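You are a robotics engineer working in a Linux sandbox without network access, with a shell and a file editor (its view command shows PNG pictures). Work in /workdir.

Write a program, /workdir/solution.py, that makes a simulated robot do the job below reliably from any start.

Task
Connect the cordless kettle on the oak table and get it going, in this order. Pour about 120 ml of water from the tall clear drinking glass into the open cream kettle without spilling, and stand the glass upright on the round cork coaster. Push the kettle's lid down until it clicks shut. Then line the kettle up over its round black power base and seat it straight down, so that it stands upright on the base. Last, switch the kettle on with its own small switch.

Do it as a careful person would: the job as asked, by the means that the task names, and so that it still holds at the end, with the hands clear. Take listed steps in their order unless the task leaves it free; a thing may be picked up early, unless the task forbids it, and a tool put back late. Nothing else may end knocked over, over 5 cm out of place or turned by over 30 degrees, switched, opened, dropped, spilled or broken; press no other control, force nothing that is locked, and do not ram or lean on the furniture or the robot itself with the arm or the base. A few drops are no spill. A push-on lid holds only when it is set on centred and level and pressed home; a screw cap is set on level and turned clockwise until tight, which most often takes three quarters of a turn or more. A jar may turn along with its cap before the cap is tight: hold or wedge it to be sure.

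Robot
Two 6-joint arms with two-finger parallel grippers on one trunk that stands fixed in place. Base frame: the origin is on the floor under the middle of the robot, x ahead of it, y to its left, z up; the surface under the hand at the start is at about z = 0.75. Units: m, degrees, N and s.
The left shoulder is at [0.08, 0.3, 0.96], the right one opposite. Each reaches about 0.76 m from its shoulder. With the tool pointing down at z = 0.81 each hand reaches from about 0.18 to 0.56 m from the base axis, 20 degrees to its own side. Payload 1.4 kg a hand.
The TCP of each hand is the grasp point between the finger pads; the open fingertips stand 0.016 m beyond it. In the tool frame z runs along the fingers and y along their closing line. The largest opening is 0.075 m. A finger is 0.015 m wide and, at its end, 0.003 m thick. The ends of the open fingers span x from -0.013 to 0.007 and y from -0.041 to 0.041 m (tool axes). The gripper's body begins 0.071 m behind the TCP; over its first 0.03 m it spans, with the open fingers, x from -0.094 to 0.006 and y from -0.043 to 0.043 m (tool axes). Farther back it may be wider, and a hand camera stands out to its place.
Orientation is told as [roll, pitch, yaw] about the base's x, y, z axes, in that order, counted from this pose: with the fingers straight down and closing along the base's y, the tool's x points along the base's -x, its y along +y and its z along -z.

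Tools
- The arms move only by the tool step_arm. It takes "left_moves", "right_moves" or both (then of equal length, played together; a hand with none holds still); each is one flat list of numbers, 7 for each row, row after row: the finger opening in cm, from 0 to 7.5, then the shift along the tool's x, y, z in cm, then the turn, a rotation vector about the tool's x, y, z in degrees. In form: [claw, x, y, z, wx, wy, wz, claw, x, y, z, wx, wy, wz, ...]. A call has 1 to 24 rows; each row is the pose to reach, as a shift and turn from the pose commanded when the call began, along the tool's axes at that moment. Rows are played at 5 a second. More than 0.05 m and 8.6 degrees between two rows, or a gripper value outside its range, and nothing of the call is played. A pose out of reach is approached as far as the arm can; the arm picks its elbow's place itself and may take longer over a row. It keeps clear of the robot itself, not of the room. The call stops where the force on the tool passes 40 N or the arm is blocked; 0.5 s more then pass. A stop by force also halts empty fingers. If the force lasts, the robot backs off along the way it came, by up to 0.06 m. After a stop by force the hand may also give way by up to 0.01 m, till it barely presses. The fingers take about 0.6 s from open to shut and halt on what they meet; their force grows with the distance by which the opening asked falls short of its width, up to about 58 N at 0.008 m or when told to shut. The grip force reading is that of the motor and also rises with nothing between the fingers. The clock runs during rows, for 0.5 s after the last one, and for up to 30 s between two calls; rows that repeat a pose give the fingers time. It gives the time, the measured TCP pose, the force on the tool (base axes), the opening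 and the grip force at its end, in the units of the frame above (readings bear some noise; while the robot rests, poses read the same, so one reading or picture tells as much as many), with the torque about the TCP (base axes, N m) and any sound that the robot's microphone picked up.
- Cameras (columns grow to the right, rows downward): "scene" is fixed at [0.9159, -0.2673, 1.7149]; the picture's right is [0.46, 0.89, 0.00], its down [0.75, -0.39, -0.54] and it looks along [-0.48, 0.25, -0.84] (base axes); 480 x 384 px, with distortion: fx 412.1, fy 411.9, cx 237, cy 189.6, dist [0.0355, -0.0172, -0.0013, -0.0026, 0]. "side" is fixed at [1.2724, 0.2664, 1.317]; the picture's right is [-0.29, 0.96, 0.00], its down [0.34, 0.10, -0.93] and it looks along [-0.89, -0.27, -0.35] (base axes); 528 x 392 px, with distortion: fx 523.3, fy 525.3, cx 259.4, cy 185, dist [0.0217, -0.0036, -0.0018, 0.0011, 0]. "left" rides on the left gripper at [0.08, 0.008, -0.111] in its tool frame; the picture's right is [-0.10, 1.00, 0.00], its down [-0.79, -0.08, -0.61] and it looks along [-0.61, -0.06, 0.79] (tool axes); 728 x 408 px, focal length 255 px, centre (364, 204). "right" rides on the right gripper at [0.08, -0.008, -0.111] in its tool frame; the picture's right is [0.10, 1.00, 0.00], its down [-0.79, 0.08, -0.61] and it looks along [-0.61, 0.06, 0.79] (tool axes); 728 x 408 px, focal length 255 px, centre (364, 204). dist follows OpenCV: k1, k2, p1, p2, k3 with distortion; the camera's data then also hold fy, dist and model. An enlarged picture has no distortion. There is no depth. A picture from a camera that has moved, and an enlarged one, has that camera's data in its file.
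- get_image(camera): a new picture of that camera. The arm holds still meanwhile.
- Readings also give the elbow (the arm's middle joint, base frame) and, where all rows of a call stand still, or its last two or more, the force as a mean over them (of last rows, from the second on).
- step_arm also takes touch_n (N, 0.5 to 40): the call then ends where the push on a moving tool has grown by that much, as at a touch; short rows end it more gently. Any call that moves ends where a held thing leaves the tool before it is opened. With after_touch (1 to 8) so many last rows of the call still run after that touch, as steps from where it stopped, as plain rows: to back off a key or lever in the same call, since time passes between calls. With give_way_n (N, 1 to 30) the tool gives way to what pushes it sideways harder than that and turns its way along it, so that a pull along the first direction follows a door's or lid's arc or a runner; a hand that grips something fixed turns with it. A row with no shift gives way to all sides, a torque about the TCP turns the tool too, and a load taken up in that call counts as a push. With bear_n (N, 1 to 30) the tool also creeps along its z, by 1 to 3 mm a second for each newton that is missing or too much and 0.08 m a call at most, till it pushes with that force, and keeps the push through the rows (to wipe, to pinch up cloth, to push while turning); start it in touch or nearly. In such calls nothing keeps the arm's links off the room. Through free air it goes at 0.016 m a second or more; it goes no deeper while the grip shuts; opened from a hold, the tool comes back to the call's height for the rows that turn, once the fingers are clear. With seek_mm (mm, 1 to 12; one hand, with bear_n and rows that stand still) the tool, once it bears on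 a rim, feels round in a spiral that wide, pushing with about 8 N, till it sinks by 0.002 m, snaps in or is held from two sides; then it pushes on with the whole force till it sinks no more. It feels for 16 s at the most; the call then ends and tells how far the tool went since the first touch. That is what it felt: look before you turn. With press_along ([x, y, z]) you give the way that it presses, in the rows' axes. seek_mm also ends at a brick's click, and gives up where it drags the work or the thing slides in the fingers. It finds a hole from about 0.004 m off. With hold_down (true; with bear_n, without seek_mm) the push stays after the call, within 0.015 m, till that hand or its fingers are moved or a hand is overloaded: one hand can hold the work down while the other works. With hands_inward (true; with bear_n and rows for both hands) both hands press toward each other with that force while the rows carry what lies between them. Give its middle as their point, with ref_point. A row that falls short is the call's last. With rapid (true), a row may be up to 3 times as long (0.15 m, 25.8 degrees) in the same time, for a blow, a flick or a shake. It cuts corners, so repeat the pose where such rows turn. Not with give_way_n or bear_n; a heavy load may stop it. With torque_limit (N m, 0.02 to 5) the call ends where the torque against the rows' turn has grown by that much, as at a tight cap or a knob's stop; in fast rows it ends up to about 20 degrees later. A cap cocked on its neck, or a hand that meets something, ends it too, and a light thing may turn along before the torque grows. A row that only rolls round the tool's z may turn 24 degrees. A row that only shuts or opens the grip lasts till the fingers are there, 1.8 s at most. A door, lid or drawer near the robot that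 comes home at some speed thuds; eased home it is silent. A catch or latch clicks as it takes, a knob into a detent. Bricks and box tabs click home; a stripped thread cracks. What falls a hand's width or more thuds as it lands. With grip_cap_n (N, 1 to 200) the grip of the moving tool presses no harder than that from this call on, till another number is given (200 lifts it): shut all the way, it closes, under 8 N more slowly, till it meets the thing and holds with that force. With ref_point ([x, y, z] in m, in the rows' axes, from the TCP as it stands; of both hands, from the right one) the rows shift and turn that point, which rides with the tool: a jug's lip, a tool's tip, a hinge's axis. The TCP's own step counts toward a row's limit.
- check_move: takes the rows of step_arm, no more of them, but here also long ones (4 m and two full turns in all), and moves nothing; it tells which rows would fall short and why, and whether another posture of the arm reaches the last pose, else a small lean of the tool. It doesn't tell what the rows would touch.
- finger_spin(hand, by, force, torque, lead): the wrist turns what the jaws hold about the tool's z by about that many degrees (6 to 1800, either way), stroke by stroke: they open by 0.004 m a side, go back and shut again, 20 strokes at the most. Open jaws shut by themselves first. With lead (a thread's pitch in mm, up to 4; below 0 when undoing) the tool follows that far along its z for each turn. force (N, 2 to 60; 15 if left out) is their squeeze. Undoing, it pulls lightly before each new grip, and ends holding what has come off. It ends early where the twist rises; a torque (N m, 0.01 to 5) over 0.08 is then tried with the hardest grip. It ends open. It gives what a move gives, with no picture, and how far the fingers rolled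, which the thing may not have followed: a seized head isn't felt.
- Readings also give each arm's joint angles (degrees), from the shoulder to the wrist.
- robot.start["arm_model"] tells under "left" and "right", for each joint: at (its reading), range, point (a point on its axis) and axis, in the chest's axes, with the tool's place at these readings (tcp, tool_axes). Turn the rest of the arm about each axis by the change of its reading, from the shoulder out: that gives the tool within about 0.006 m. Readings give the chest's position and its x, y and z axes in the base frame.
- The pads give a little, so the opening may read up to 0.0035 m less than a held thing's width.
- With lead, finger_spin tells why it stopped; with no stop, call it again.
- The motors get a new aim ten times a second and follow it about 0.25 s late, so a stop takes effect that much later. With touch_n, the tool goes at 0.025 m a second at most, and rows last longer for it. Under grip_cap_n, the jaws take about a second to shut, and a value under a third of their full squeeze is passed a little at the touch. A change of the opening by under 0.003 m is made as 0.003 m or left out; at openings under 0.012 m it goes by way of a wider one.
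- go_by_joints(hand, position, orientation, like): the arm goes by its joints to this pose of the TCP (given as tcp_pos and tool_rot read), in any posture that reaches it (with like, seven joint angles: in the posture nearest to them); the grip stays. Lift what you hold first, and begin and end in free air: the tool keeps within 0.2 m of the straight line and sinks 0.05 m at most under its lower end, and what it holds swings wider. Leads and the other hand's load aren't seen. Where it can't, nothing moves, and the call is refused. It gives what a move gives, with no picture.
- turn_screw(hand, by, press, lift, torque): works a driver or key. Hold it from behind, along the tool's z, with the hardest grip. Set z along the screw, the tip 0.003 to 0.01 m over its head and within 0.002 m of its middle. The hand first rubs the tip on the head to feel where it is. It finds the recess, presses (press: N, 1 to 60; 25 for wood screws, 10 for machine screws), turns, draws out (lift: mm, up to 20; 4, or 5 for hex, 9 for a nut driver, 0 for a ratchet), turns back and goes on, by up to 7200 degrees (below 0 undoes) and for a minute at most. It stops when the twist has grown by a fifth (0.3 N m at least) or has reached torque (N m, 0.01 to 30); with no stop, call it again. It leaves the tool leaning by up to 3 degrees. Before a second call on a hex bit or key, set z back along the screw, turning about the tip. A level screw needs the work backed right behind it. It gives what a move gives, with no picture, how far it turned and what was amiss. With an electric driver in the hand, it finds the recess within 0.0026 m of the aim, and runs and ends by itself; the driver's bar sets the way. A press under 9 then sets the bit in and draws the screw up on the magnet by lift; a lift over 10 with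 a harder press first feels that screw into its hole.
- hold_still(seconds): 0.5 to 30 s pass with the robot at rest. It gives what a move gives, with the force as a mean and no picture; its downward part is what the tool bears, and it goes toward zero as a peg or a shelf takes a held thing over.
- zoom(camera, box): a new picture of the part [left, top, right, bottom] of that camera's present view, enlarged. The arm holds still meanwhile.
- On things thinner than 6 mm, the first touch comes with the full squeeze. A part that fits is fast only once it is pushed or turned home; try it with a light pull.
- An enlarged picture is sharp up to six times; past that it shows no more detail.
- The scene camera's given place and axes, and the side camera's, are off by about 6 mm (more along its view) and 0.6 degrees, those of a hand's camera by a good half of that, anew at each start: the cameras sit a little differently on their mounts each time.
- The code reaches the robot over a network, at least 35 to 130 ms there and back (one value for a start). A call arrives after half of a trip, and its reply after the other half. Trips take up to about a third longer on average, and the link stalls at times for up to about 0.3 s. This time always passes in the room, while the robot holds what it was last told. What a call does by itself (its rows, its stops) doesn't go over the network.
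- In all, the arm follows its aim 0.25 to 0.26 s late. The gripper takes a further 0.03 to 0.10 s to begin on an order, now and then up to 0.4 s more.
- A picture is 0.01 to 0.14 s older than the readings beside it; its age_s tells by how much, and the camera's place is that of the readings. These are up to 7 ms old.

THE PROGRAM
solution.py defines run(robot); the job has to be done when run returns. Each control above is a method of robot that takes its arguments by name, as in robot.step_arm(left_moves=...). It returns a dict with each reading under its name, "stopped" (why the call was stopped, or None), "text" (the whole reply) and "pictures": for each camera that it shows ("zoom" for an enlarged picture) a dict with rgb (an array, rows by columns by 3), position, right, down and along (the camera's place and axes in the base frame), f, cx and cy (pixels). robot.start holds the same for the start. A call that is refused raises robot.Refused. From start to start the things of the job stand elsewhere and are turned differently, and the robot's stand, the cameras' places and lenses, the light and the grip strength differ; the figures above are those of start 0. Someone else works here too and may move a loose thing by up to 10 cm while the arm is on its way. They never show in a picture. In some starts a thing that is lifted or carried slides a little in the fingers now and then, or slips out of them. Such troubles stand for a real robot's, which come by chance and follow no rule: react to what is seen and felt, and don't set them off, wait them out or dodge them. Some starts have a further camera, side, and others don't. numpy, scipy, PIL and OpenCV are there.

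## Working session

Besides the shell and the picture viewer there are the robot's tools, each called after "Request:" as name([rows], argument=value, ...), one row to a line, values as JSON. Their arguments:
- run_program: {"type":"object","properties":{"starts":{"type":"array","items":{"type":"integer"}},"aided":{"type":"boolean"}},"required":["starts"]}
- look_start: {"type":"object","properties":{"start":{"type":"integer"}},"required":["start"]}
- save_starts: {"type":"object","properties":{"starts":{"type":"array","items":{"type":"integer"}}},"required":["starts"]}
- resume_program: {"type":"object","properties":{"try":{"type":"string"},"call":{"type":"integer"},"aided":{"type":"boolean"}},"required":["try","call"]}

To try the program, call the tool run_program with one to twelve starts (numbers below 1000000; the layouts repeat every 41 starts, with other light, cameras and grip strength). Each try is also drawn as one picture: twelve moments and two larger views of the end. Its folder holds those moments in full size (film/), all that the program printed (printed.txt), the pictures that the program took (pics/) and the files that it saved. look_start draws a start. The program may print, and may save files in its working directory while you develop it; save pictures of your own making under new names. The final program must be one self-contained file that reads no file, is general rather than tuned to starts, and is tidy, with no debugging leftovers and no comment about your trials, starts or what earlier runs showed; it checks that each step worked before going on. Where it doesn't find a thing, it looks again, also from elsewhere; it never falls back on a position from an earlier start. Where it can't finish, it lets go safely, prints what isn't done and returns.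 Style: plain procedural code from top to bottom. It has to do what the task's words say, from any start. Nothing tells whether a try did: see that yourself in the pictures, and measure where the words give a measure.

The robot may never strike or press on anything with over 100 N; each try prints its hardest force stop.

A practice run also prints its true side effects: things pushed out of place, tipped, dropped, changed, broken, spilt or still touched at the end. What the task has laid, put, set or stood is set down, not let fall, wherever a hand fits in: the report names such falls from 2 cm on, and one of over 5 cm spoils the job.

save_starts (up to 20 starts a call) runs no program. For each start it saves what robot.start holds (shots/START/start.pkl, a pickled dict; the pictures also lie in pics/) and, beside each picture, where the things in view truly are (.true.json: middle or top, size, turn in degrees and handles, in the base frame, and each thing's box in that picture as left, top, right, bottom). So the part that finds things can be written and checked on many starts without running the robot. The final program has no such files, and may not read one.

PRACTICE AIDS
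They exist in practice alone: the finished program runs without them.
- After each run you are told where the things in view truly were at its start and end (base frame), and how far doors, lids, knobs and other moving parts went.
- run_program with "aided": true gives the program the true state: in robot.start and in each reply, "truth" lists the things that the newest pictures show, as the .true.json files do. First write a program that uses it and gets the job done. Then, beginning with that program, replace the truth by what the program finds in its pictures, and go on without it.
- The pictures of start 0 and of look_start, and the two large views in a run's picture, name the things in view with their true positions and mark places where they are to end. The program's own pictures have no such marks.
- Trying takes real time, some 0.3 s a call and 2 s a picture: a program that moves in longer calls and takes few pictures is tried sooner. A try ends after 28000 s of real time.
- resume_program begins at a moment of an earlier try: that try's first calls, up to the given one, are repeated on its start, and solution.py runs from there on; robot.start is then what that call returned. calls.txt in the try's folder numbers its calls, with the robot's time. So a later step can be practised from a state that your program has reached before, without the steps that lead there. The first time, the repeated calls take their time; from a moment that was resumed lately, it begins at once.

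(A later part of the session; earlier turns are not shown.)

Request:
run_program(starts=[333734,972219,631227,80278,709216,720000,423650,538463,424572,820013,423523,669470])

```text
start 333734: the program ran to its end; ended at 248 s after 200 calls; force stops 0; side effects: none; picture: runs/061_start333734/film.png
truly, at the start (base frame, m): tall glass middle [0.406, -0.14, 0.838], turned -165.0 degrees; kettle middle [0.527, 0.016, 0.848], turned -171.0 degrees; coaster middle [0.585, -0.234, 0.753], turned 73.0 degrees; kettle lid middle [0.506, 0.013, 1.006], turned to 81.8 degrees (shut 0.0, open 82.0); kettle base top [0.44, 0.246, 0.767], turned 99.0 degrees; kettle switch middle [0.489, 0.108, 0.772], turned to 0.0 degrees (shut 0.0, open 14.0); sugar bowl lid middle [0.43, -0.31, 0.826], turned 90.0 degrees; sugar bowl middle [0.43, -0.31, 0.782], turned 90.0 degrees; kettle base middle [0.44, 0.246, 0.761], turned 99.0 degrees; kettle base cord middle [0.395, 0.45, 0.779]; kettle plug middle [0.42, 0.558, 0.89], turned 0.0 degrees; water jug middle [0.45, -0.55, 0.855], turned 120.0 degrees; upholstery button middle [0.675, -0.34, 0.758], turned 90.0 degrees; upholstery button middle [0.67, -0.45, 0.758], turned 90.0 degrees; upholstery button middle [0.72, -0.4, 0.758], turned 90.0 degrees; iron plug middle [0.67, 0.558, 0.89], turned 0.0 degrees
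truly, at the end (base frame, m): tall glass middle [0.579, -0.238, 0.844], turned 129.0 degrees; kettle middle [0.416, 0.223, 0.864], turned -134.0 degrees; coaster middle [0.585, -0.234, 0.753], turned 73.0 degrees; kettle lid middle [0.435, 0.243, 0.965], turned to -0.0 degrees (shut 0.0, open 82.0); kettle base top [0.44, 0.246, 0.767], turned 99.0 degrees; kettle switch middle [0.331, 0.273, 0.779], turned to 14.0 degrees (shut 0.0, open 14.0); sugar bowl lid middle [0.43, -0.31, 0.826], turned 90.0 degrees; sugar bowl middle [0.43, -0.31, 0.782], turned 90.0 degrees; kettle plug middle [0.42, 0.558, 0.89], turned 0.0 degrees; kettle base cord middle [0.395, 0.45, 0.779]; kettle base middle [0.44, 0.246, 0.761], turned 99.0 degrees; water jug middle [0.45, -0.55, 0.855], turned 120.0 degrees
truly, parts that move: kettle lid turns from 0 (shut) to 82 (open) degrees: 81.8 at the start, -0 to 82 on the way, -0 at the end; kettle switch turns from 0 (shut) to 14 (open) degrees: 0 at the start, 0 to 14 on the way, 14 at the end; dial turns from 0 (shut) to 355 (open) degrees: 0 at the start, 0 to 0 on the way, 0 at the end; iron heat dial turns from 0 (shut) to 270 (open) degrees: 0 at the start, 0 to 0 on the way, 0 at the end
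Poured about 120 ml.
All steps are done.

start 972219: the program ran to its end; ended at 295 s after 222 calls; force stops 0; side effects: none; picture: runs/061_start972219/film.png
truly, at the start (base frame, m): tall glass middle [0.359, -0.185, 0.838], turned -54.0 degrees; kettle middle [0.52, 0.02, 0.848], turned -108.0 degrees; coaster middle [0.533, -0.275, 0.753], turned -53.0 degrees; kettle lid middle [0.514, -0.001, 1.006], turned to 81.8 degrees (shut 0.0, open 82.0); kettle base top [0.498, 0.28, 0.767], turned 166.0 degrees; kettle switch middle [0.421, 0.028, 0.772], turned to 0.0 degrees (shut 0.0, open 14.0); sugar bowl lid middle [0.38, -0.36, 0.826], turned 90.0 degrees; sugar bowl middle [0.38, -0.36, 0.782], turned 90.0 degrees; kettle base cord middle [0.376, 0.382, 0.785]; kettle base middle [0.498, 0.28, 0.761], turned 166.0 degrees; kettle plug middle [0.37, 0.508, 0.89], turned 0.0 degrees; upholstery button middle [0.625, -0.39, 0.758], turned 90.0 degrees; iron plug middle [0.62, 0.508, 0.89], turned 0.0 degrees; water jug middle [0.4, -0.6, 0.855], turned 120.0 degrees; upholstery button middle [0.62, -0.5, 0.758], turned 90.0 degrees; upholstery button middle [0.67, -0.45, 0.758], turned 90.0 degrees
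truly, at the end (base frame, m): tall glass middle [0.529, -0.273, 0.844], turned -131.0 degrees; kettle middle [0.481, 0.256, 0.864], turned -124.0 degrees; coaster middle [0.533, -0.275, 0.753], turned -53.0 degrees; kettle lid middle [0.497, 0.279, 0.965], turned to -0.0 degrees (shut 0.0, open 82.0); kettle base top [0.498, 0.28, 0.767], turned 166.0 degrees; kettle switch middle [0.389, 0.291, 0.779], turned to 14.0 degrees (shut 0.0, open 14.0); sugar bowl lid middle [0.38, -0.36, 0.826], turned 90.0 degrees; kettle plug middle [0.37, 0.508, 0.89], turned 0.0 degrees; kettle base cord middle [0.376, 0.383, 0.785]; sugar bowl middle [0.38, -0.36, 0.782], turned 90.0 degrees; kettle base middle [0.498, 0.28, 0.761], turned 166.0 degrees; water jug middle [0.4, -0.6, 0.855], turned 120.0 degrees
truly, parts that move: kettle lid turns from 0 (shut) to 82 (open) degrees: 81.8 at the start, -0 to 81.9 on the way, -0 at the end; kettle switch turns from 0 (shut) to 14 (open) degrees: 0 at the start, 0 to 14 on the way, 14 at the end; iron heat dial turns from 0 (shut) to 270 (open) degrees: 0 at the start, 0 to 0 on the way, 0 at the end
Poured about 117 ml.
All steps are done.

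start 631227: the program ran to its end; ended at 283 s after 221 calls; force stops 0; side effects: none; picture: runs/061_start631227/film.png
truly, at the start (base frame, m): tall glass middle [0.464, -0.302, 0.838], turned 75.0 degrees; kettle middle [0.433, -0.109, 0.848], turned 5.0 degrees; coaster middle [0.598, -0.345, 0.753], turned 21.0 degrees; kettle lid middle [0.455, -0.107, 1.006], turned to 81.8 degrees (shut 0.0, open 82.0); kettle base top [0.516, 0.254, 0.767], turned 162.0 degrees; kettle switch middle [0.466, -0.203, 0.772], turned to 0.0 degrees (shut 0.0, open 14.0); kettle base cord middle [0.403, 0.354, 0.779]; kettle plug middle [0.42, 0.458, 0.89], turned 0.0 degrees; kettle base middle [0.516, 0.254, 0.761], turned 162.0 degrees; water jug middle [0.449, -0.651, 0.855], turned 121.0 degrees; sugar bowl lid middle [0.43, -0.41, 0.826], turned 90.0 degrees; sugar bowl middle [0.43, -0.41, 0.782], turned 90.0 degrees; iron plug middle [0.67, 0.458, 0.89], turned 0.0 degrees; spray bottle middle [0.42, -0.86, 0.885], turned 70.0 degrees; dial middle [0.6, -0.73, 0.798], turned to 0.0 degrees (shut 0.0, open 355.0); upholstery button middle [0.67, -0.55, 0.758], turned 90.0 degrees
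truly, at the end (base frame, m): tall glass middle [0.594, -0.345, 0.844], turned 74.0 degrees; kettle middle [0.496, 0.23, 0.864], turned -130.0 degrees; coaster middle [0.598, -0.345, 0.753], turned 21.0 degrees; kettle lid middle [0.515, 0.251, 0.965], turned to -0.0 degrees (shut 0.0, open 82.0); kettle base top [0.516, 0.254, 0.767], turned 162.0 degrees; kettle switch middle [0.408, 0.273, 0.779], turned to 14.0 degrees (shut 0.0, open 14.0); kettle plug middle [0.42, 0.458, 0.89], turned 0.0 degrees; kettle base cord middle [0.403, 0.354, 0.779]; sugar bowl lid middle [0.43, -0.41, 0.826], turned 90.0 degrees; sugar bowl middle [0.43, -0.41, 0.782], turned 90.0 degrees; kettle base middle [0.516, 0.254, 0.761], turned 162.0 degrees
truly, parts that move: kettle lid turns from 0 (shut) to 82 (open) degrees: 81.8 at the start, -0 to 82 on the way, -0 at the end; kettle switch turns from 0 (shut) to 14 (open) degrees: 0 at the start, 0 to 14 on the way, 14 at the end; dial turns from 0 (shut) to 355 (open) degrees: 0 at the start, 0 to 0 on the way, 0 at the end; iron heat dial turns from 0 (shut) to 270 (open) degrees: 0 at the start, 0 to 0 on the way, 0 at the end
Poured about 117 ml.
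All steps are done.

start 80278: the program ran to its end; ended at 256 s after 199 calls; force stops 0; side effects: none; picture: runs/061_start80278/film.png
truly, at the start (base frame, m): tall glass middle [0.517, -0.22, 0.838], turned -180.0 degrees; kettle middle [0.548, -0.017, 0.848], turned 136.0 degrees; coaster middle [0.619, -0.216, 0.753], turned 92.0 degrees; kettle lid middle [0.532, -0.002, 1.006], turned to 81.8 degrees (shut 0.0, open 82.0); kettle base top [0.431, 0.361, 0.767], turned -53.0 degrees; kettle switch middle [0.598, 0.069, 0.772], turned to 0.0 degrees (shut 0.0, open 14.0); sugar bowl lid middle [0.43, -0.36, 0.826], turned 90.0 degrees; sugar bowl middle [0.43, -0.36, 0.782], turned 90.0 degrees; kettle base middle [0.431, 0.361, 0.761], turned -53.0 degrees; kettle base cord middle [0.451, 0.4, 0.79]; kettle plug middle [0.42, 0.508, 0.89], turned 0.0 degrees; upholstery button middle [0.675, -0.39, 0.758], turned 90.0 degrees; water jug middle [0.45, -0.6, 0.855], turned 120.0 degrees; iron plug middle [0.67, 0.508, 0.89], turned 0.0 degrees; lid middle [0.71, -0.6, 0.839], turned 90.0 degrees; dial middle [0.6, -0.68, 0.798], turned to 0.0 degrees (shut 0.0, open 355.0)
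truly, at the end (base frame, m): tall glass middle [0.624, -0.211, 0.844], turned -156.0 degrees; kettle middle [0.417, 0.334, 0.867], turned -117.0 degrees; coaster middle [0.619, -0.216, 0.753], turned 91.0 degrees; kettle lid middle [0.425, 0.356, 0.969], turned to -0.0 degrees (shut 0.0, open 82.0); kettle base top [0.432, 0.362, 0.767], turned -54.0 degrees; kettle switch middle [0.326, 0.359, 0.777], turned to 14.0 degrees (shut 0.0, open 14.0); kettle plug middle [0.42, 0.508, 0.89], turned 0.0 degrees; sugar bowl lid middle [0.43, -0.36, 0.826], turned 90.0 degrees; sugar bowl middle [0.43, -0.36, 0.782], turned 90.0 degrees; kettle base middle [0.432, 0.362, 0.761], turned -54.0 degrees; kettle base cord middle [0.452, 0.403, 0.782]
truly, parts that move: kettle lid turns from 0 (shut) to 82 (open) degrees: 81.8 at the start, -0 to 81.8 on the way, -0 at the end; kettle switch turns from 0 (shut) to 14 (open) degrees: 0 at the start, 0 to 14 on the way, 14 at the end; dial turns from 0 (shut) to 355 (open) degrees: 0 at the start, 0 to 0 on the way, 0 at the end; iron heat dial turns from 0 (shut) to 270 (open) degrees: 0 at the start, 0 to 0 on the way, 0 at the end
Poured about 117 ml.
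All steps are done.

start 709216: the program ran to its end; ended at 283 s after 222 calls; force stops 0; side effects: none; picture: runs/061_start709216/film.png
truly, at the start (base frame, m): tall glass middle [0.333, -0.079, 0.838], turned 31.0 degrees; kettle middle [0.492, 0.101, 0.848], turned 103.0 degrees; coaster middle [0.529, -0.172, 0.753], turned 171.0 degrees; kettle lid middle [0.487, 0.122, 1.006], turned to 81.8 degrees (shut 0.0, open 82.0); kettle base top [0.409, 0.366, 0.767], turned -4.0 degrees; kettle switch middle [0.581, 0.146, 0.772], turned to 0.0 degrees (shut 0.0, open 14.0); sugar bowl lid middle [0.38, -0.31, 0.826], turned 90.0 degrees; sugar bowl middle [0.38, -0.31, 0.782], turned 90.0 degrees; kettle base middle [0.409, 0.366, 0.761], turned -4.0 degrees; kettle base cord middle [0.441, 0.495, 0.777]; kettle plug middle [0.37, 0.558, 0.89], turned 0.0 degrees; water jug middle [0.4, -0.55, 0.855], turned 120.0 degrees; upholstery button middle [0.625, -0.34, 0.758], turned 90.0 degrees; upholstery button middle [0.62, -0.45, 0.758], turned 90.0 degrees; upholstery button middle [0.67, -0.4, 0.758], turned 90.0 degrees; iron plug middle [0.62, 0.558, 0.89], turned 0.0 degrees
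truly, at the end (base frame, m): tall glass middle [0.528, -0.172, 0.844], turned -46.0 degrees; kettle middle [0.396, 0.336, 0.864], turned -114.0 degrees; coaster middle [0.529, -0.172, 0.753], turned 171.0 degrees; kettle lid middle [0.408, 0.362, 0.965], turned to -0.0 degrees (shut 0.0, open 82.0); kettle base top [0.409, 0.366, 0.767], turned -4.0 degrees; kettle switch middle [0.299, 0.354, 0.779], turned to 14.0 degrees (shut 0.0, open 14.0); sugar bowl lid middle [0.38, -0.31, 0.826], turned 90.0 degrees; sugar bowl middle [0.38, -0.31, 0.782], turned 90.0 degrees; kettle plug middle [0.37, 0.558, 0.89], turned 0.0 degrees; kettle base middle [0.409, 0.366, 0.761], turned -4.0 degrees; water jug middle [0.4, -0.55, 0.855], turned 120.0 degrees; kettle base cord middle [0.441, 0.495, 0.777]
truly, parts that move: kettle lid turns from 0 (shut) to 82 (open) degrees: 81.8 at the start, -0 to 81.8 on the way, -0 at the end; kettle switch turns from 0 (shut) to 14 (open) degrees: 0 at the start, 0 to 14 on the way, 14 at the end; dial turns from 0 (shut) to 355 (open) degrees: 0 at the start, 0 to 0 on the way, 0 at the end; iron heat dial turns from 0 (shut) to 270 (open) degrees: 0 at the start, 0 to 0 on the way, 0 at the end
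Trouble with pouring the water into the kettle: the glass has slid down in the fingers.
Poured about 120 ml.
All steps are done.

start 720000: the program ran to its end; ended at 252 s after 200 calls; force stops 0; side effects: none; picture: runs/061_start720000/film.png
truly, at the start (base frame, m): tall glass middle [0.387, -0.153, 0.838], turned 111.0 degrees; kettle middle [0.49, -0.002, 0.848], turned -170.0 degrees; coaster middle [0.568, -0.242, 0.753], turned -95.0 degrees; kettle lid middle [0.469, -0.006, 1.006], turned to 81.8 degrees (shut 0.0, open 82.0); kettle base top [0.509, 0.271, 0.767], turned 146.0 degrees; kettle switch middle [0.45, 0.089, 0.772], turned to 0.0 degrees (shut 0.0, open 14.0); sugar bowl lid middle [0.43, -0.36, 0.826], turned 90.0 degrees; sugar bowl middle [0.43, -0.36, 0.782], turned 90.0 degrees; kettle base cord middle [0.402, 0.402, 0.779]; kettle base middle [0.509, 0.271, 0.761], turned 146.0 degrees; kettle plug middle [0.42, 0.508, 0.89], turned 0.0 degrees; upholstery button middle [0.675, -0.39, 0.758], turned 90.0 degrees; water jug middle [0.45, -0.6, 0.855], turned 120.0 degrees; iron plug middle [0.67, 0.508, 0.89], turned 0.0 degrees; upholstery button middle [0.67, -0.5, 0.758], turned 90.0 degrees; upholstery button middle [0.72, -0.45, 0.758], turned 90.0 degrees
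truly, at the end (base frame, m): tall glass middle [0.566, -0.242, 0.844], turned 41.0 degrees; kettle middle [0.484, 0.247, 0.864], turned -129.0 degrees; coaster middle [0.568, -0.242, 0.753], turned -95.0 degrees; kettle lid middle [0.502, 0.269, 0.965], turned to -0.0 degrees (shut 0.0, open 82.0); kettle base top [0.509, 0.271, 0.767], turned 146.0 degrees; kettle switch middle [0.395, 0.29, 0.778], turned to 14.0 degrees (shut 0.0, open 14.0); kettle plug middle [0.42, 0.508, 0.89], turned 0.0 degrees; sugar bowl lid middle [0.43, -0.36, 0.826], turned 90.0 degrees; kettle base cord middle [0.402, 0.402, 0.779]; sugar bowl middle [0.43, -0.36, 0.782], turned 90.0 degrees; kettle base middle [0.509, 0.271, 0.761], turned 146.0 degrees
truly, parts that move: kettle lid turns from 0 (shut) to 82 (open) degrees: 81.8 at the start, -0 to 81.9 on the way, -0 at the end; kettle switch turns from 0 (shut) to 14 (open) degrees: 0 at the start, 0 to 14 on the way, 14 at the end; iron heat dial turns from 0 (shut) to 270 (open) degrees: 0 at the start, 0 to 0 on the way, 0 at the end
Poured about 120 ml.
All steps are done.

start 423650: the program ran to its end; ended at 308 s after 244 calls; force stops 0; side effects: none; picture: runs/061_start423650/film.png
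truly, at the start (base frame, m): tall glass middle [0.39, -0.12, 0.838], turned -10.0 degrees; kettle middle [0.567, 0.051, 0.848], turned -90.0 degrees; coaster middle [0.596, -0.152, 0.753], turned -170.0 degrees; kettle lid middle [0.568, 0.029, 1.006], turned to 81.8 degrees (shut 0.0, open 82.0); kettle base top [0.431, 0.411, 0.767], turned -33.0 degrees; kettle switch middle [0.471, 0.026, 0.772], turned to 0.0 degrees (shut 0.0, open 14.0); sugar bowl lid middle [0.43, -0.31, 0.826], turned 90.0 degrees; sugar bowl middle [0.43, -0.31, 0.782], turned 90.0 degrees; kettle base middle [0.431, 0.411, 0.761], turned -33.0 degrees; kettle base cord middle [0.487, 0.49, 0.779]; kettle plug middle [0.42, 0.558, 0.89], turned 0.0 degrees; water jug middle [0.45, -0.55, 0.855], turned 120.0 degrees; upholstery button middle [0.675, -0.34, 0.758], turned 90.0 degrees; upholstery button middle [0.67, -0.45, 0.758], turned 90.0 degrees; upholstery button middle [0.72, -0.4, 0.758], turned 90.0 degrees; iron plug middle [0.67, 0.558, 0.89], turned 0.0 degrees
truly, at the end (base frame, m): tall glass middle [0.593, -0.15, 0.844], turned -51.0 degrees; kettle middle [0.422, 0.379, 0.864], turned -110.0 degrees; coaster middle [0.596, -0.152, 0.753], turned -170.0 degrees; kettle lid middle [0.432, 0.405, 0.965], turned to -0.0 degrees (shut 0.0, open 82.0); kettle base top [0.431, 0.411, 0.767], turned -33.0 degrees; kettle switch middle [0.324, 0.389, 0.779], turned to 14.0 degrees (shut 0.0, open 14.0); sugar bowl lid middle [0.43, -0.31, 0.826], turned 90.0 degrees; sugar bowl middle [0.43, -0.31, 0.782], turned 90.0 degrees; kettle plug middle [0.42, 0.558, 0.89], turned 0.0 degrees; kettle base middle [0.431, 0.411, 0.761], turned -33.0 degrees; water jug middle [0.45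, -0.55, 0.855], turned 120.0 degrees; kettle base cord middle [0.487, 0.49, 0.779]
truly, parts that move: kettle lid turns from 0 (shut) to 82 (open) degrees: 81.8 at the start, -0 to 82 on the way, -0 at the end; kettle switch turns from 0 (shut) to 14 (open) degrees: 0 at the start, 0 to 14 on the way, 14 at the end; dial turns from 0 (shut) to 355 (open) degrees: 0 at the start, 0 to 0 on the way, 0 at the end; iron heat dial turns from 0 (shut) to 270 (open) degrees: 0 at the start, 0 to 0 on the way, 0 at the end
Poured about 115 ml.
All steps are done.

start 538463: the program ran to its end; ended at 247 s after 198 calls; force stops 0; side effects: none; picture: runs/061_start538463/film.png
truly, at the start (base frame, m): tall glass middle [0.473, -0.222, 0.838], turned -160.0 degrees; kettle middle [0.555, -0.06, 0.848], turned 175.0 degrees; coaster middle [0.62, -0.245, 0.753], turned 95.0 degrees; kettle lid middle [0.533, -0.059, 1.006], turned to 81.8 degrees (shut 0.0, open 82.0); kettle base top [0.535, 0.26, 0.767], turned 11.0 degrees; kettle switch middle [0.54, 0.038, 0.772], turned to 0.0 degrees (shut 0.0, open 14.0); kettle base middle [0.535, 0.26, 0.761], turned 11.0 degrees; sugar bowl lid middle [0.48, -0.36, 0.826], turned 90.0 degrees; kettle plug middle [0.47, 0.508, 0.89], turned 0.0 degrees; sugar bowl middle [0.48, -0.36, 0.782], turned 90.0 degrees; kettle base cord middle [0.546, 0.421, 0.783]; water jug middle [0.5, -0.6, 0.855], turned 120.0 degrees; iron plug middle [0.72, 0.508, 0.89], turned 0.0 degrees; upholstery button middle [0.725, -0.39, 0.758], turned 90.0 degrees
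truly, at the end (base frame, m): tall glass middle [0.62, -0.242, 0.844], turned 169.0 degrees; kettle middle [0.514, 0.238, 0.864], turned -129.0 degrees; coaster middle [0.62, -0.245, 0.753], turned 95.0 degrees; kettle lid middle [0.532, 0.26, 0.965], turned to -0.0 degrees (shut 0.0, open 82.0); kettle base top [0.535, 0.26, 0.767], turned 11.0 degrees; kettle switch middle [0.425, 0.28, 0.779], turned to 14.0 degrees (shut 0.0, open 14.0); sugar bowl lid middle [0.48, -0.36, 0.826], turned 90.0 degrees; kettle plug middle [0.47, 0.508, 0.89], turned 0.0 degrees; sugar bowl middle [0.48, -0.36, 0.782], turned 90.0 degrees; kettle base middle [0.535, 0.26, 0.761], turned 11.0 degrees; kettle base cord middle [0.546, 0.421, 0.783]
truly, parts that move: kettle lid turns from 0 (shut) to 82 (open) degrees: 81.8 at the start, -0 to 81.9 on the way, -0 at the end; kettle switch turns from 0 (shut) to 14 (open) degrees: 0 at the start, 0 to 14 on the way, 14 at the end; iron heat dial turns from 0 (shut) to 270 (open) degrees: 0 at the start, 0 to 0 on the way, 0 at the end
Poured about 118 ml.
All steps are done.

start 424572: the program ran to its end; ended at 279 s after 216 calls; force stops 0; side effects: none; picture: runs/061_start424572/film.png
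truly, at the start (base frame, m): tall glass middle [0.378, -0.253, 0.838], turned -25.0 degrees; kettle middle [0.476, -0.035, 0.848], turned -160.0 degrees; coaster middle [0.519, -0.244, 0.753], turned 26.0 degrees; kettle lid middle [0.456, -0.043, 1.006], turned to 81.8 degrees (shut 0.0, open 82.0); kettle base top [0.39, 0.251, 0.767], turned 60.0 degrees; kettle switch middle [0.421, 0.048, 0.772], turned to 0.0 degrees (shut 0.0, open 14.0); kettle base middle [0.39, 0.251, 0.761], turned 60.0 degrees; sugar bowl lid middle [0.38, -0.36, 0.826], turned 90.0 degrees; sugar bowl middle [0.38, -0.36, 0.782], turned 90.0 degrees; kettle base cord middle [0.367, 0.45, 0.773]; upholstery button middle [0.625, -0.39, 0.758], turned 90.0 degrees; kettle plug middle [0.37, 0.508, 0.89], turned 0.0 degrees; upholstery button middle [0.67, -0.45, 0.758], turned 90.0 degrees; upholstery button middle [0.62, -0.5, 0.758], turned 90.0 degrees; iron plug middle [0.62, 0.508, 0.89], turned 0.0 degrees; armrest cover middle [0.77, -0.166, 0.765], its own corners [[0.894, -0.323, 0.765], [0.893, -0.029, 0.765], [0.666, -0.019, 0.769], [0.666, -0.311, 0.766]], 100% lying open
truly, at the end (base frame, m): tall glass middle [0.513, -0.244, 0.844], turned 12.0 degrees; kettle middle [0.365, 0.228, 0.864], turned -133.0 degrees; coaster middle [0.519, -0.244, 0.753], turned 25.0 degrees; kettle lid middle [0.385, 0.248, 0.965], turned to -0.0 degrees (shut 0.0, open 82.0); kettle base top [0.39, 0.251, 0.767], turned 60.0 degrees; kettle switch middle [0.279, 0.276, 0.779], turned to 14.0 degrees (shut 0.0, open 14.0); sugar bowl lid middle [0.38, -0.36, 0.826], turned 90.0 degrees; kettle plug middle [0.37, 0.508, 0.89], turned 0.0 degrees; sugar bowl middle [0.38, -0.36, 0.782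], turned 90.0 degrees; kettle base middle [0.39, 0.251, 0.761], turned 60.0 degrees; kettle base cord middle [0.367, 0.45, 0.773]; water jug middle [0.4, -0.6, 0.855], turned 120.0 degrees
truly, parts that move: kettle lid turns from 0 (shut) to 82 (open) degrees: 81.8 at the start, -0 to 81.9 on the way, -0 at the end; kettle switch turns from 0 (shut) to 14 (open) degrees: 0 at the start, 0 to 14 on the way, 14 at the end; iron heat dial turns from 0 (shut) to 270 (open) degrees: 0 at the start, 0 to 0 on the way, 0 at the end
Poured about 117 ml.
All steps are done.

start 820013: the program ran to its end; ended at 260 s after 200 calls; force stops 0; side effects: none; picture: runs/061_start820013/film.png
truly, at the start (base frame, m): tall glass middle [0.574, -0.153, 0.838], turned -133.0 degrees; kettle middle [0.533, -0.003, 0.848], turned -174.0 degrees; coaster middle [0.662, -0.279, 0.753], turned 93.0 degrees; kettle lid middle [0.511, -0.006, 1.006], turned to 81.8 degrees (shut 0.0, open 82.0); kettle base top [0.549, 0.238, 0.767], turned 142.0 degrees; kettle switch middle [0.499, 0.091, 0.772], turned to 0.0 degrees (shut 0.0, open 14.0); kettle base cord middle [0.473, 0.369, 0.778]; sugar bowl lid middle [0.53, -0.41, 0.826], turned 90.0 degrees; kettle plug middle [0.52, 0.458, 0.89], turned 0.0 degrees; sugar bowl middle [0.53, -0.41, 0.782], turned 90.0 degrees; kettle base middle [0.549, 0.238, 0.761], turned 142.0 degrees; water jug middle [0.55, -0.65, 0.855], turned 120.0 degrees; upholstery button middle [0.775, -0.44, 0.758], turned 90.0 degrees
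truly, at the end (base frame, m): tall glass middle [0.662, -0.28, 0.844], turned 171.0 degrees; kettle middle [0.529, 0.216, 0.864], turned -128.0 degrees; coaster middle [0.662, -0.279, 0.753], turned 93.0 degrees; kettle lid middle [0.547, 0.238, 0.965], turned to -0.0 degrees (shut 0.0, open 82.0); kettle base top [0.549, 0.238, 0.767], turned 142.0 degrees; kettle switch middle [0.44, 0.257, 0.779], turned to 14.0 degrees (shut 0.0, open 14.0); kettle plug middle [0.52, 0.458, 0.89], turned 0.0 degrees; kettle base cord middle [0.473, 0.369, 0.778]; sugar bowl lid middle [0.53, -0.41, 0.826], turned 90.0 degrees; sugar bowl middle [0.53, -0.41, 0.782], turned 90.0 degrees; kettle base middle [0.549, 0.238, 0.761], turned 142.0 degrees
truly, parts that move: kettle lid turns from 0 (shut) to 82 (open) degrees: 81.8 at the start, -0 to 81.8 on the way, -0 at the end; kettle switch turns from 0 (shut) to 14 (open) degrees: 0 at the start, 0 to 14 on the way, 14 at the end; iron heat dial turns from 0 (shut) to 270 (open) degrees: 0 at the start, 0 to 0 on the way, 0 at the end
Poured about 120 ml.
All steps are done.

start 423523: the program ran to its end; ended at 244 s after 202 calls; force stops 0; side effects: none; picture: runs/061_start423523/film.png
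truly, at the start (base frame, m): tall glass middle [0.34, -0.193, 0.838], turned 179.0 degrees; kettle middle [0.458, -0.007, 0.848], turned 15.0 degrees; coaster middle [0.527, -0.176, 0.753], turned 89.0 degrees; kettle lid middle [0.479, -0.001, 1.006], turned to 81.8 degrees (shut 0.0, open 82.0); kettle base top [0.398, 0.276, 0.767], turned 114.0 degrees; kettle switch middle [0.507, -0.094, 0.772], turned to 0.0 degrees (shut 0.0, open 14.0); sugar bowl lid middle [0.38, -0.36, 0.826], turned 90.0 degrees; sugar bowl middle [0.38, -0.36, 0.782], turned 90.0 degrees; kettle base middle [0.398, 0.276, 0.761], turned 114.0 degrees; kettle base cord middle [0.333, 0.444, 0.773]; kettle plug middle [0.37, 0.508, 0.89], turned 0.0 degrees; upholstery button middle [0.625, -0.39, 0.758], turned 90.0 degrees; iron plug middle [0.62, 0.508, 0.89], turned 0.0 degrees; water jug middle [0.4, -0.6, 0.855], turned 120.0 degrees; lid middle [0.66, -0.6, 0.839], turned 90.0 degrees; iron heat dial middle [0.78, 0.185, 0.835], turned to 0.0 degrees (shut 0.0, open 270.0)
truly, at the end (base frame, m): tall glass middle [0.525, -0.175, 0.844], turned 143.0 degrees; kettle middle [0.377, 0.252, 0.864], turned -129.0 degrees; coaster middle [0.527, -0.176, 0.753], turned 89.0 degrees; kettle lid middle [0.395, 0.273, 0.965], turned to -0.0 degrees (shut 0.0, open 82.0); kettle base top [0.398, 0.276, 0.767], turned 114.0 degrees; kettle switch middle [0.288, 0.294, 0.779], turned to 14.0 degrees (shut 0.0, open 14.0); sugar bowl lid middle [0.38, -0.36, 0.826], turned 90.0 degrees; kettle plug middle [0.37, 0.508, 0.89], turned 0.0 degrees; sugar bowl middle [0.38, -0.36, 0.782], turned 90.0 degrees; kettle base cord middle [0.333, 0.444, 0.773]; kettle base middle [0.398, 0.276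, 0.761], turned 114.0 degrees; water jug middle [0.4, -0.6, 0.855], turned 120.0 degrees
truly, parts that move: kettle lid turns from 0 (shut) to 82 (open) degrees: 81.8 at the start, -0 to 81.9 on the way, -0 at the end; kettle switch turns from 0 (shut) to 14 (open) degrees: 0 at the start, 0 to 14 on the way, 14 at the end; iron heat dial turns from 0 (shut) to 270 (open) degrees: 0 at the start, 0 to 0 on the way, 0 at the end
Poured about 122 ml.
All steps are done.

start 669470: the program ran to its end; ended at 247 s after 202 calls; force stops 0; side effects: none; picture: runs/061_start669470/film.png
truly, at the start (base frame, m): tall glass middle [0.371, -0.224, 0.838], turned -23.0 degrees; kettle middle [0.479, -0.011, 0.848], turned 81.0 degrees; coaster middle [0.506, -0.332, 0.753], turned 87.0 degrees; kettle lid middle [0.482, 0.011, 1.006], turned to 81.8 degrees (shut 0.0, open 82.0); kettle base top [0.424, 0.23, 0.767], turned -7.0 degrees; kettle switch middle [0.578, -0.002, 0.772], turned to 0.0 degrees (shut 0.0, open 14.0); kettle base cord middle [0.444, 0.383, 0.798]; sugar bowl lid middle [0.38, -0.36, 0.826], turned 90.0 degrees; kettle base middle [0.424, 0.23, 0.761], turned -7.0 degrees; sugar bowl middle [0.38, -0.36, 0.782], turned 90.0 degrees; upholstery button middle [0.625, -0.39, 0.758], turned 90.0 degrees; kettle plug middle [0.37, 0.508, 0.89], turned 0.0 degrees; upholstery button middle [0.62, -0.5, 0.758], turned 90.0 degrees; iron plug middle [0.62, 0.508, 0.89], turned 0.0 degrees; armrest cover middle [0.77, -0.166, 0.765], its own corners [[0.894, -0.323, 0.765], [0.893, -0.029, 0.765], [0.666, -0.019, 0.769], [0.666, -0.311, 0.766]], 100% lying open; pressing board middle [0.772, -0.17, 0.757], turned 90.0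 degrees
truly, at the end (base frame, m): tall glass middle [0.498, -0.338, 0.844], turned -112.0 degrees; kettle middle [0.402, 0.206, 0.864], turned -134.0 degrees; coaster middle [0.506, -0.332, 0.753], turned 87.0 degrees; kettle lid middle [0.422, 0.225, 0.965], turned to -0.0 degrees (shut 0.0, open 82.0); kettle base top [0.424, 0.23, 0.767], turned -7.0 degrees; kettle switch middle [0.318, 0.256, 0.779], turned to 14.0 degrees (shut 0.0, open 14.0); sugar bowl lid middle [0.38, -0.36, 0.826], turned 90.0 degrees; kettle plug middle [0.37, 0.508, 0.89], turned 0.0 degrees; sugar bowl middle [0.38, -0.36, 0.782], turned 90.0 degrees; kettle base cord middle [0.444, 0.383, 0.798]; kettle base middle [0.424, 0.23, 0.761], turned -7.0 degrees; water jug middle [0.4, -0.6, 0.855], turned 120.0 degrees
truly, parts that move: kettle lid turns from 0 (shut) to 82 (open) degrees: 81.8 at the start, -0 to 81.9 on the way, -0 at the end; kettle switch turns from 0 (shut) to 14 (open) degrees: 0 at the start, 0 to 14 on the way, 14 at the end; iron heat dial turns from 0 (shut) to 270 (open) degrees: 0 at the start, 0 to 0 on the way, 0 at the end
Poured about 120 ml.
All steps are done.
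```

```bash
cd /workdir; python dev/ends.py 061; cat dev/ends.py
```

```text
import cv2,glob,numpy as np,sys
ims=[]
for d in sorted(glob.glob(f'/workdir/runs/{sys.argv[1]}_start*')):
    f=sorted(glob.glob(d+'/film/*.png'))[-1]
    im=cv2.imread(f); h,w=im.shape[:2]
    im=cv2.resize(im[h//6:,w//6:],(400,320),interpolation=cv2.INTER_AREA)
    z=sorted(glob.glob(d+'/pics/*zoom.png'))[-1]
    im[:90,:120]=cv2.resize(cv2.imread(z),(120,90),interpolation=cv2.INTER_AREA)
    cv2.putText(im,d.split('start')[-1],(125,20),0,0.6,(0,255,255),2); ims.append(im)
while len(ims)%4: ims.append(0*ims[0])
cv2.imwrite('/workdir/v/a.jpg',np.vstack([np.hstack(ims[i:i+4]) for i in range(0,len(ims),4)]))
```

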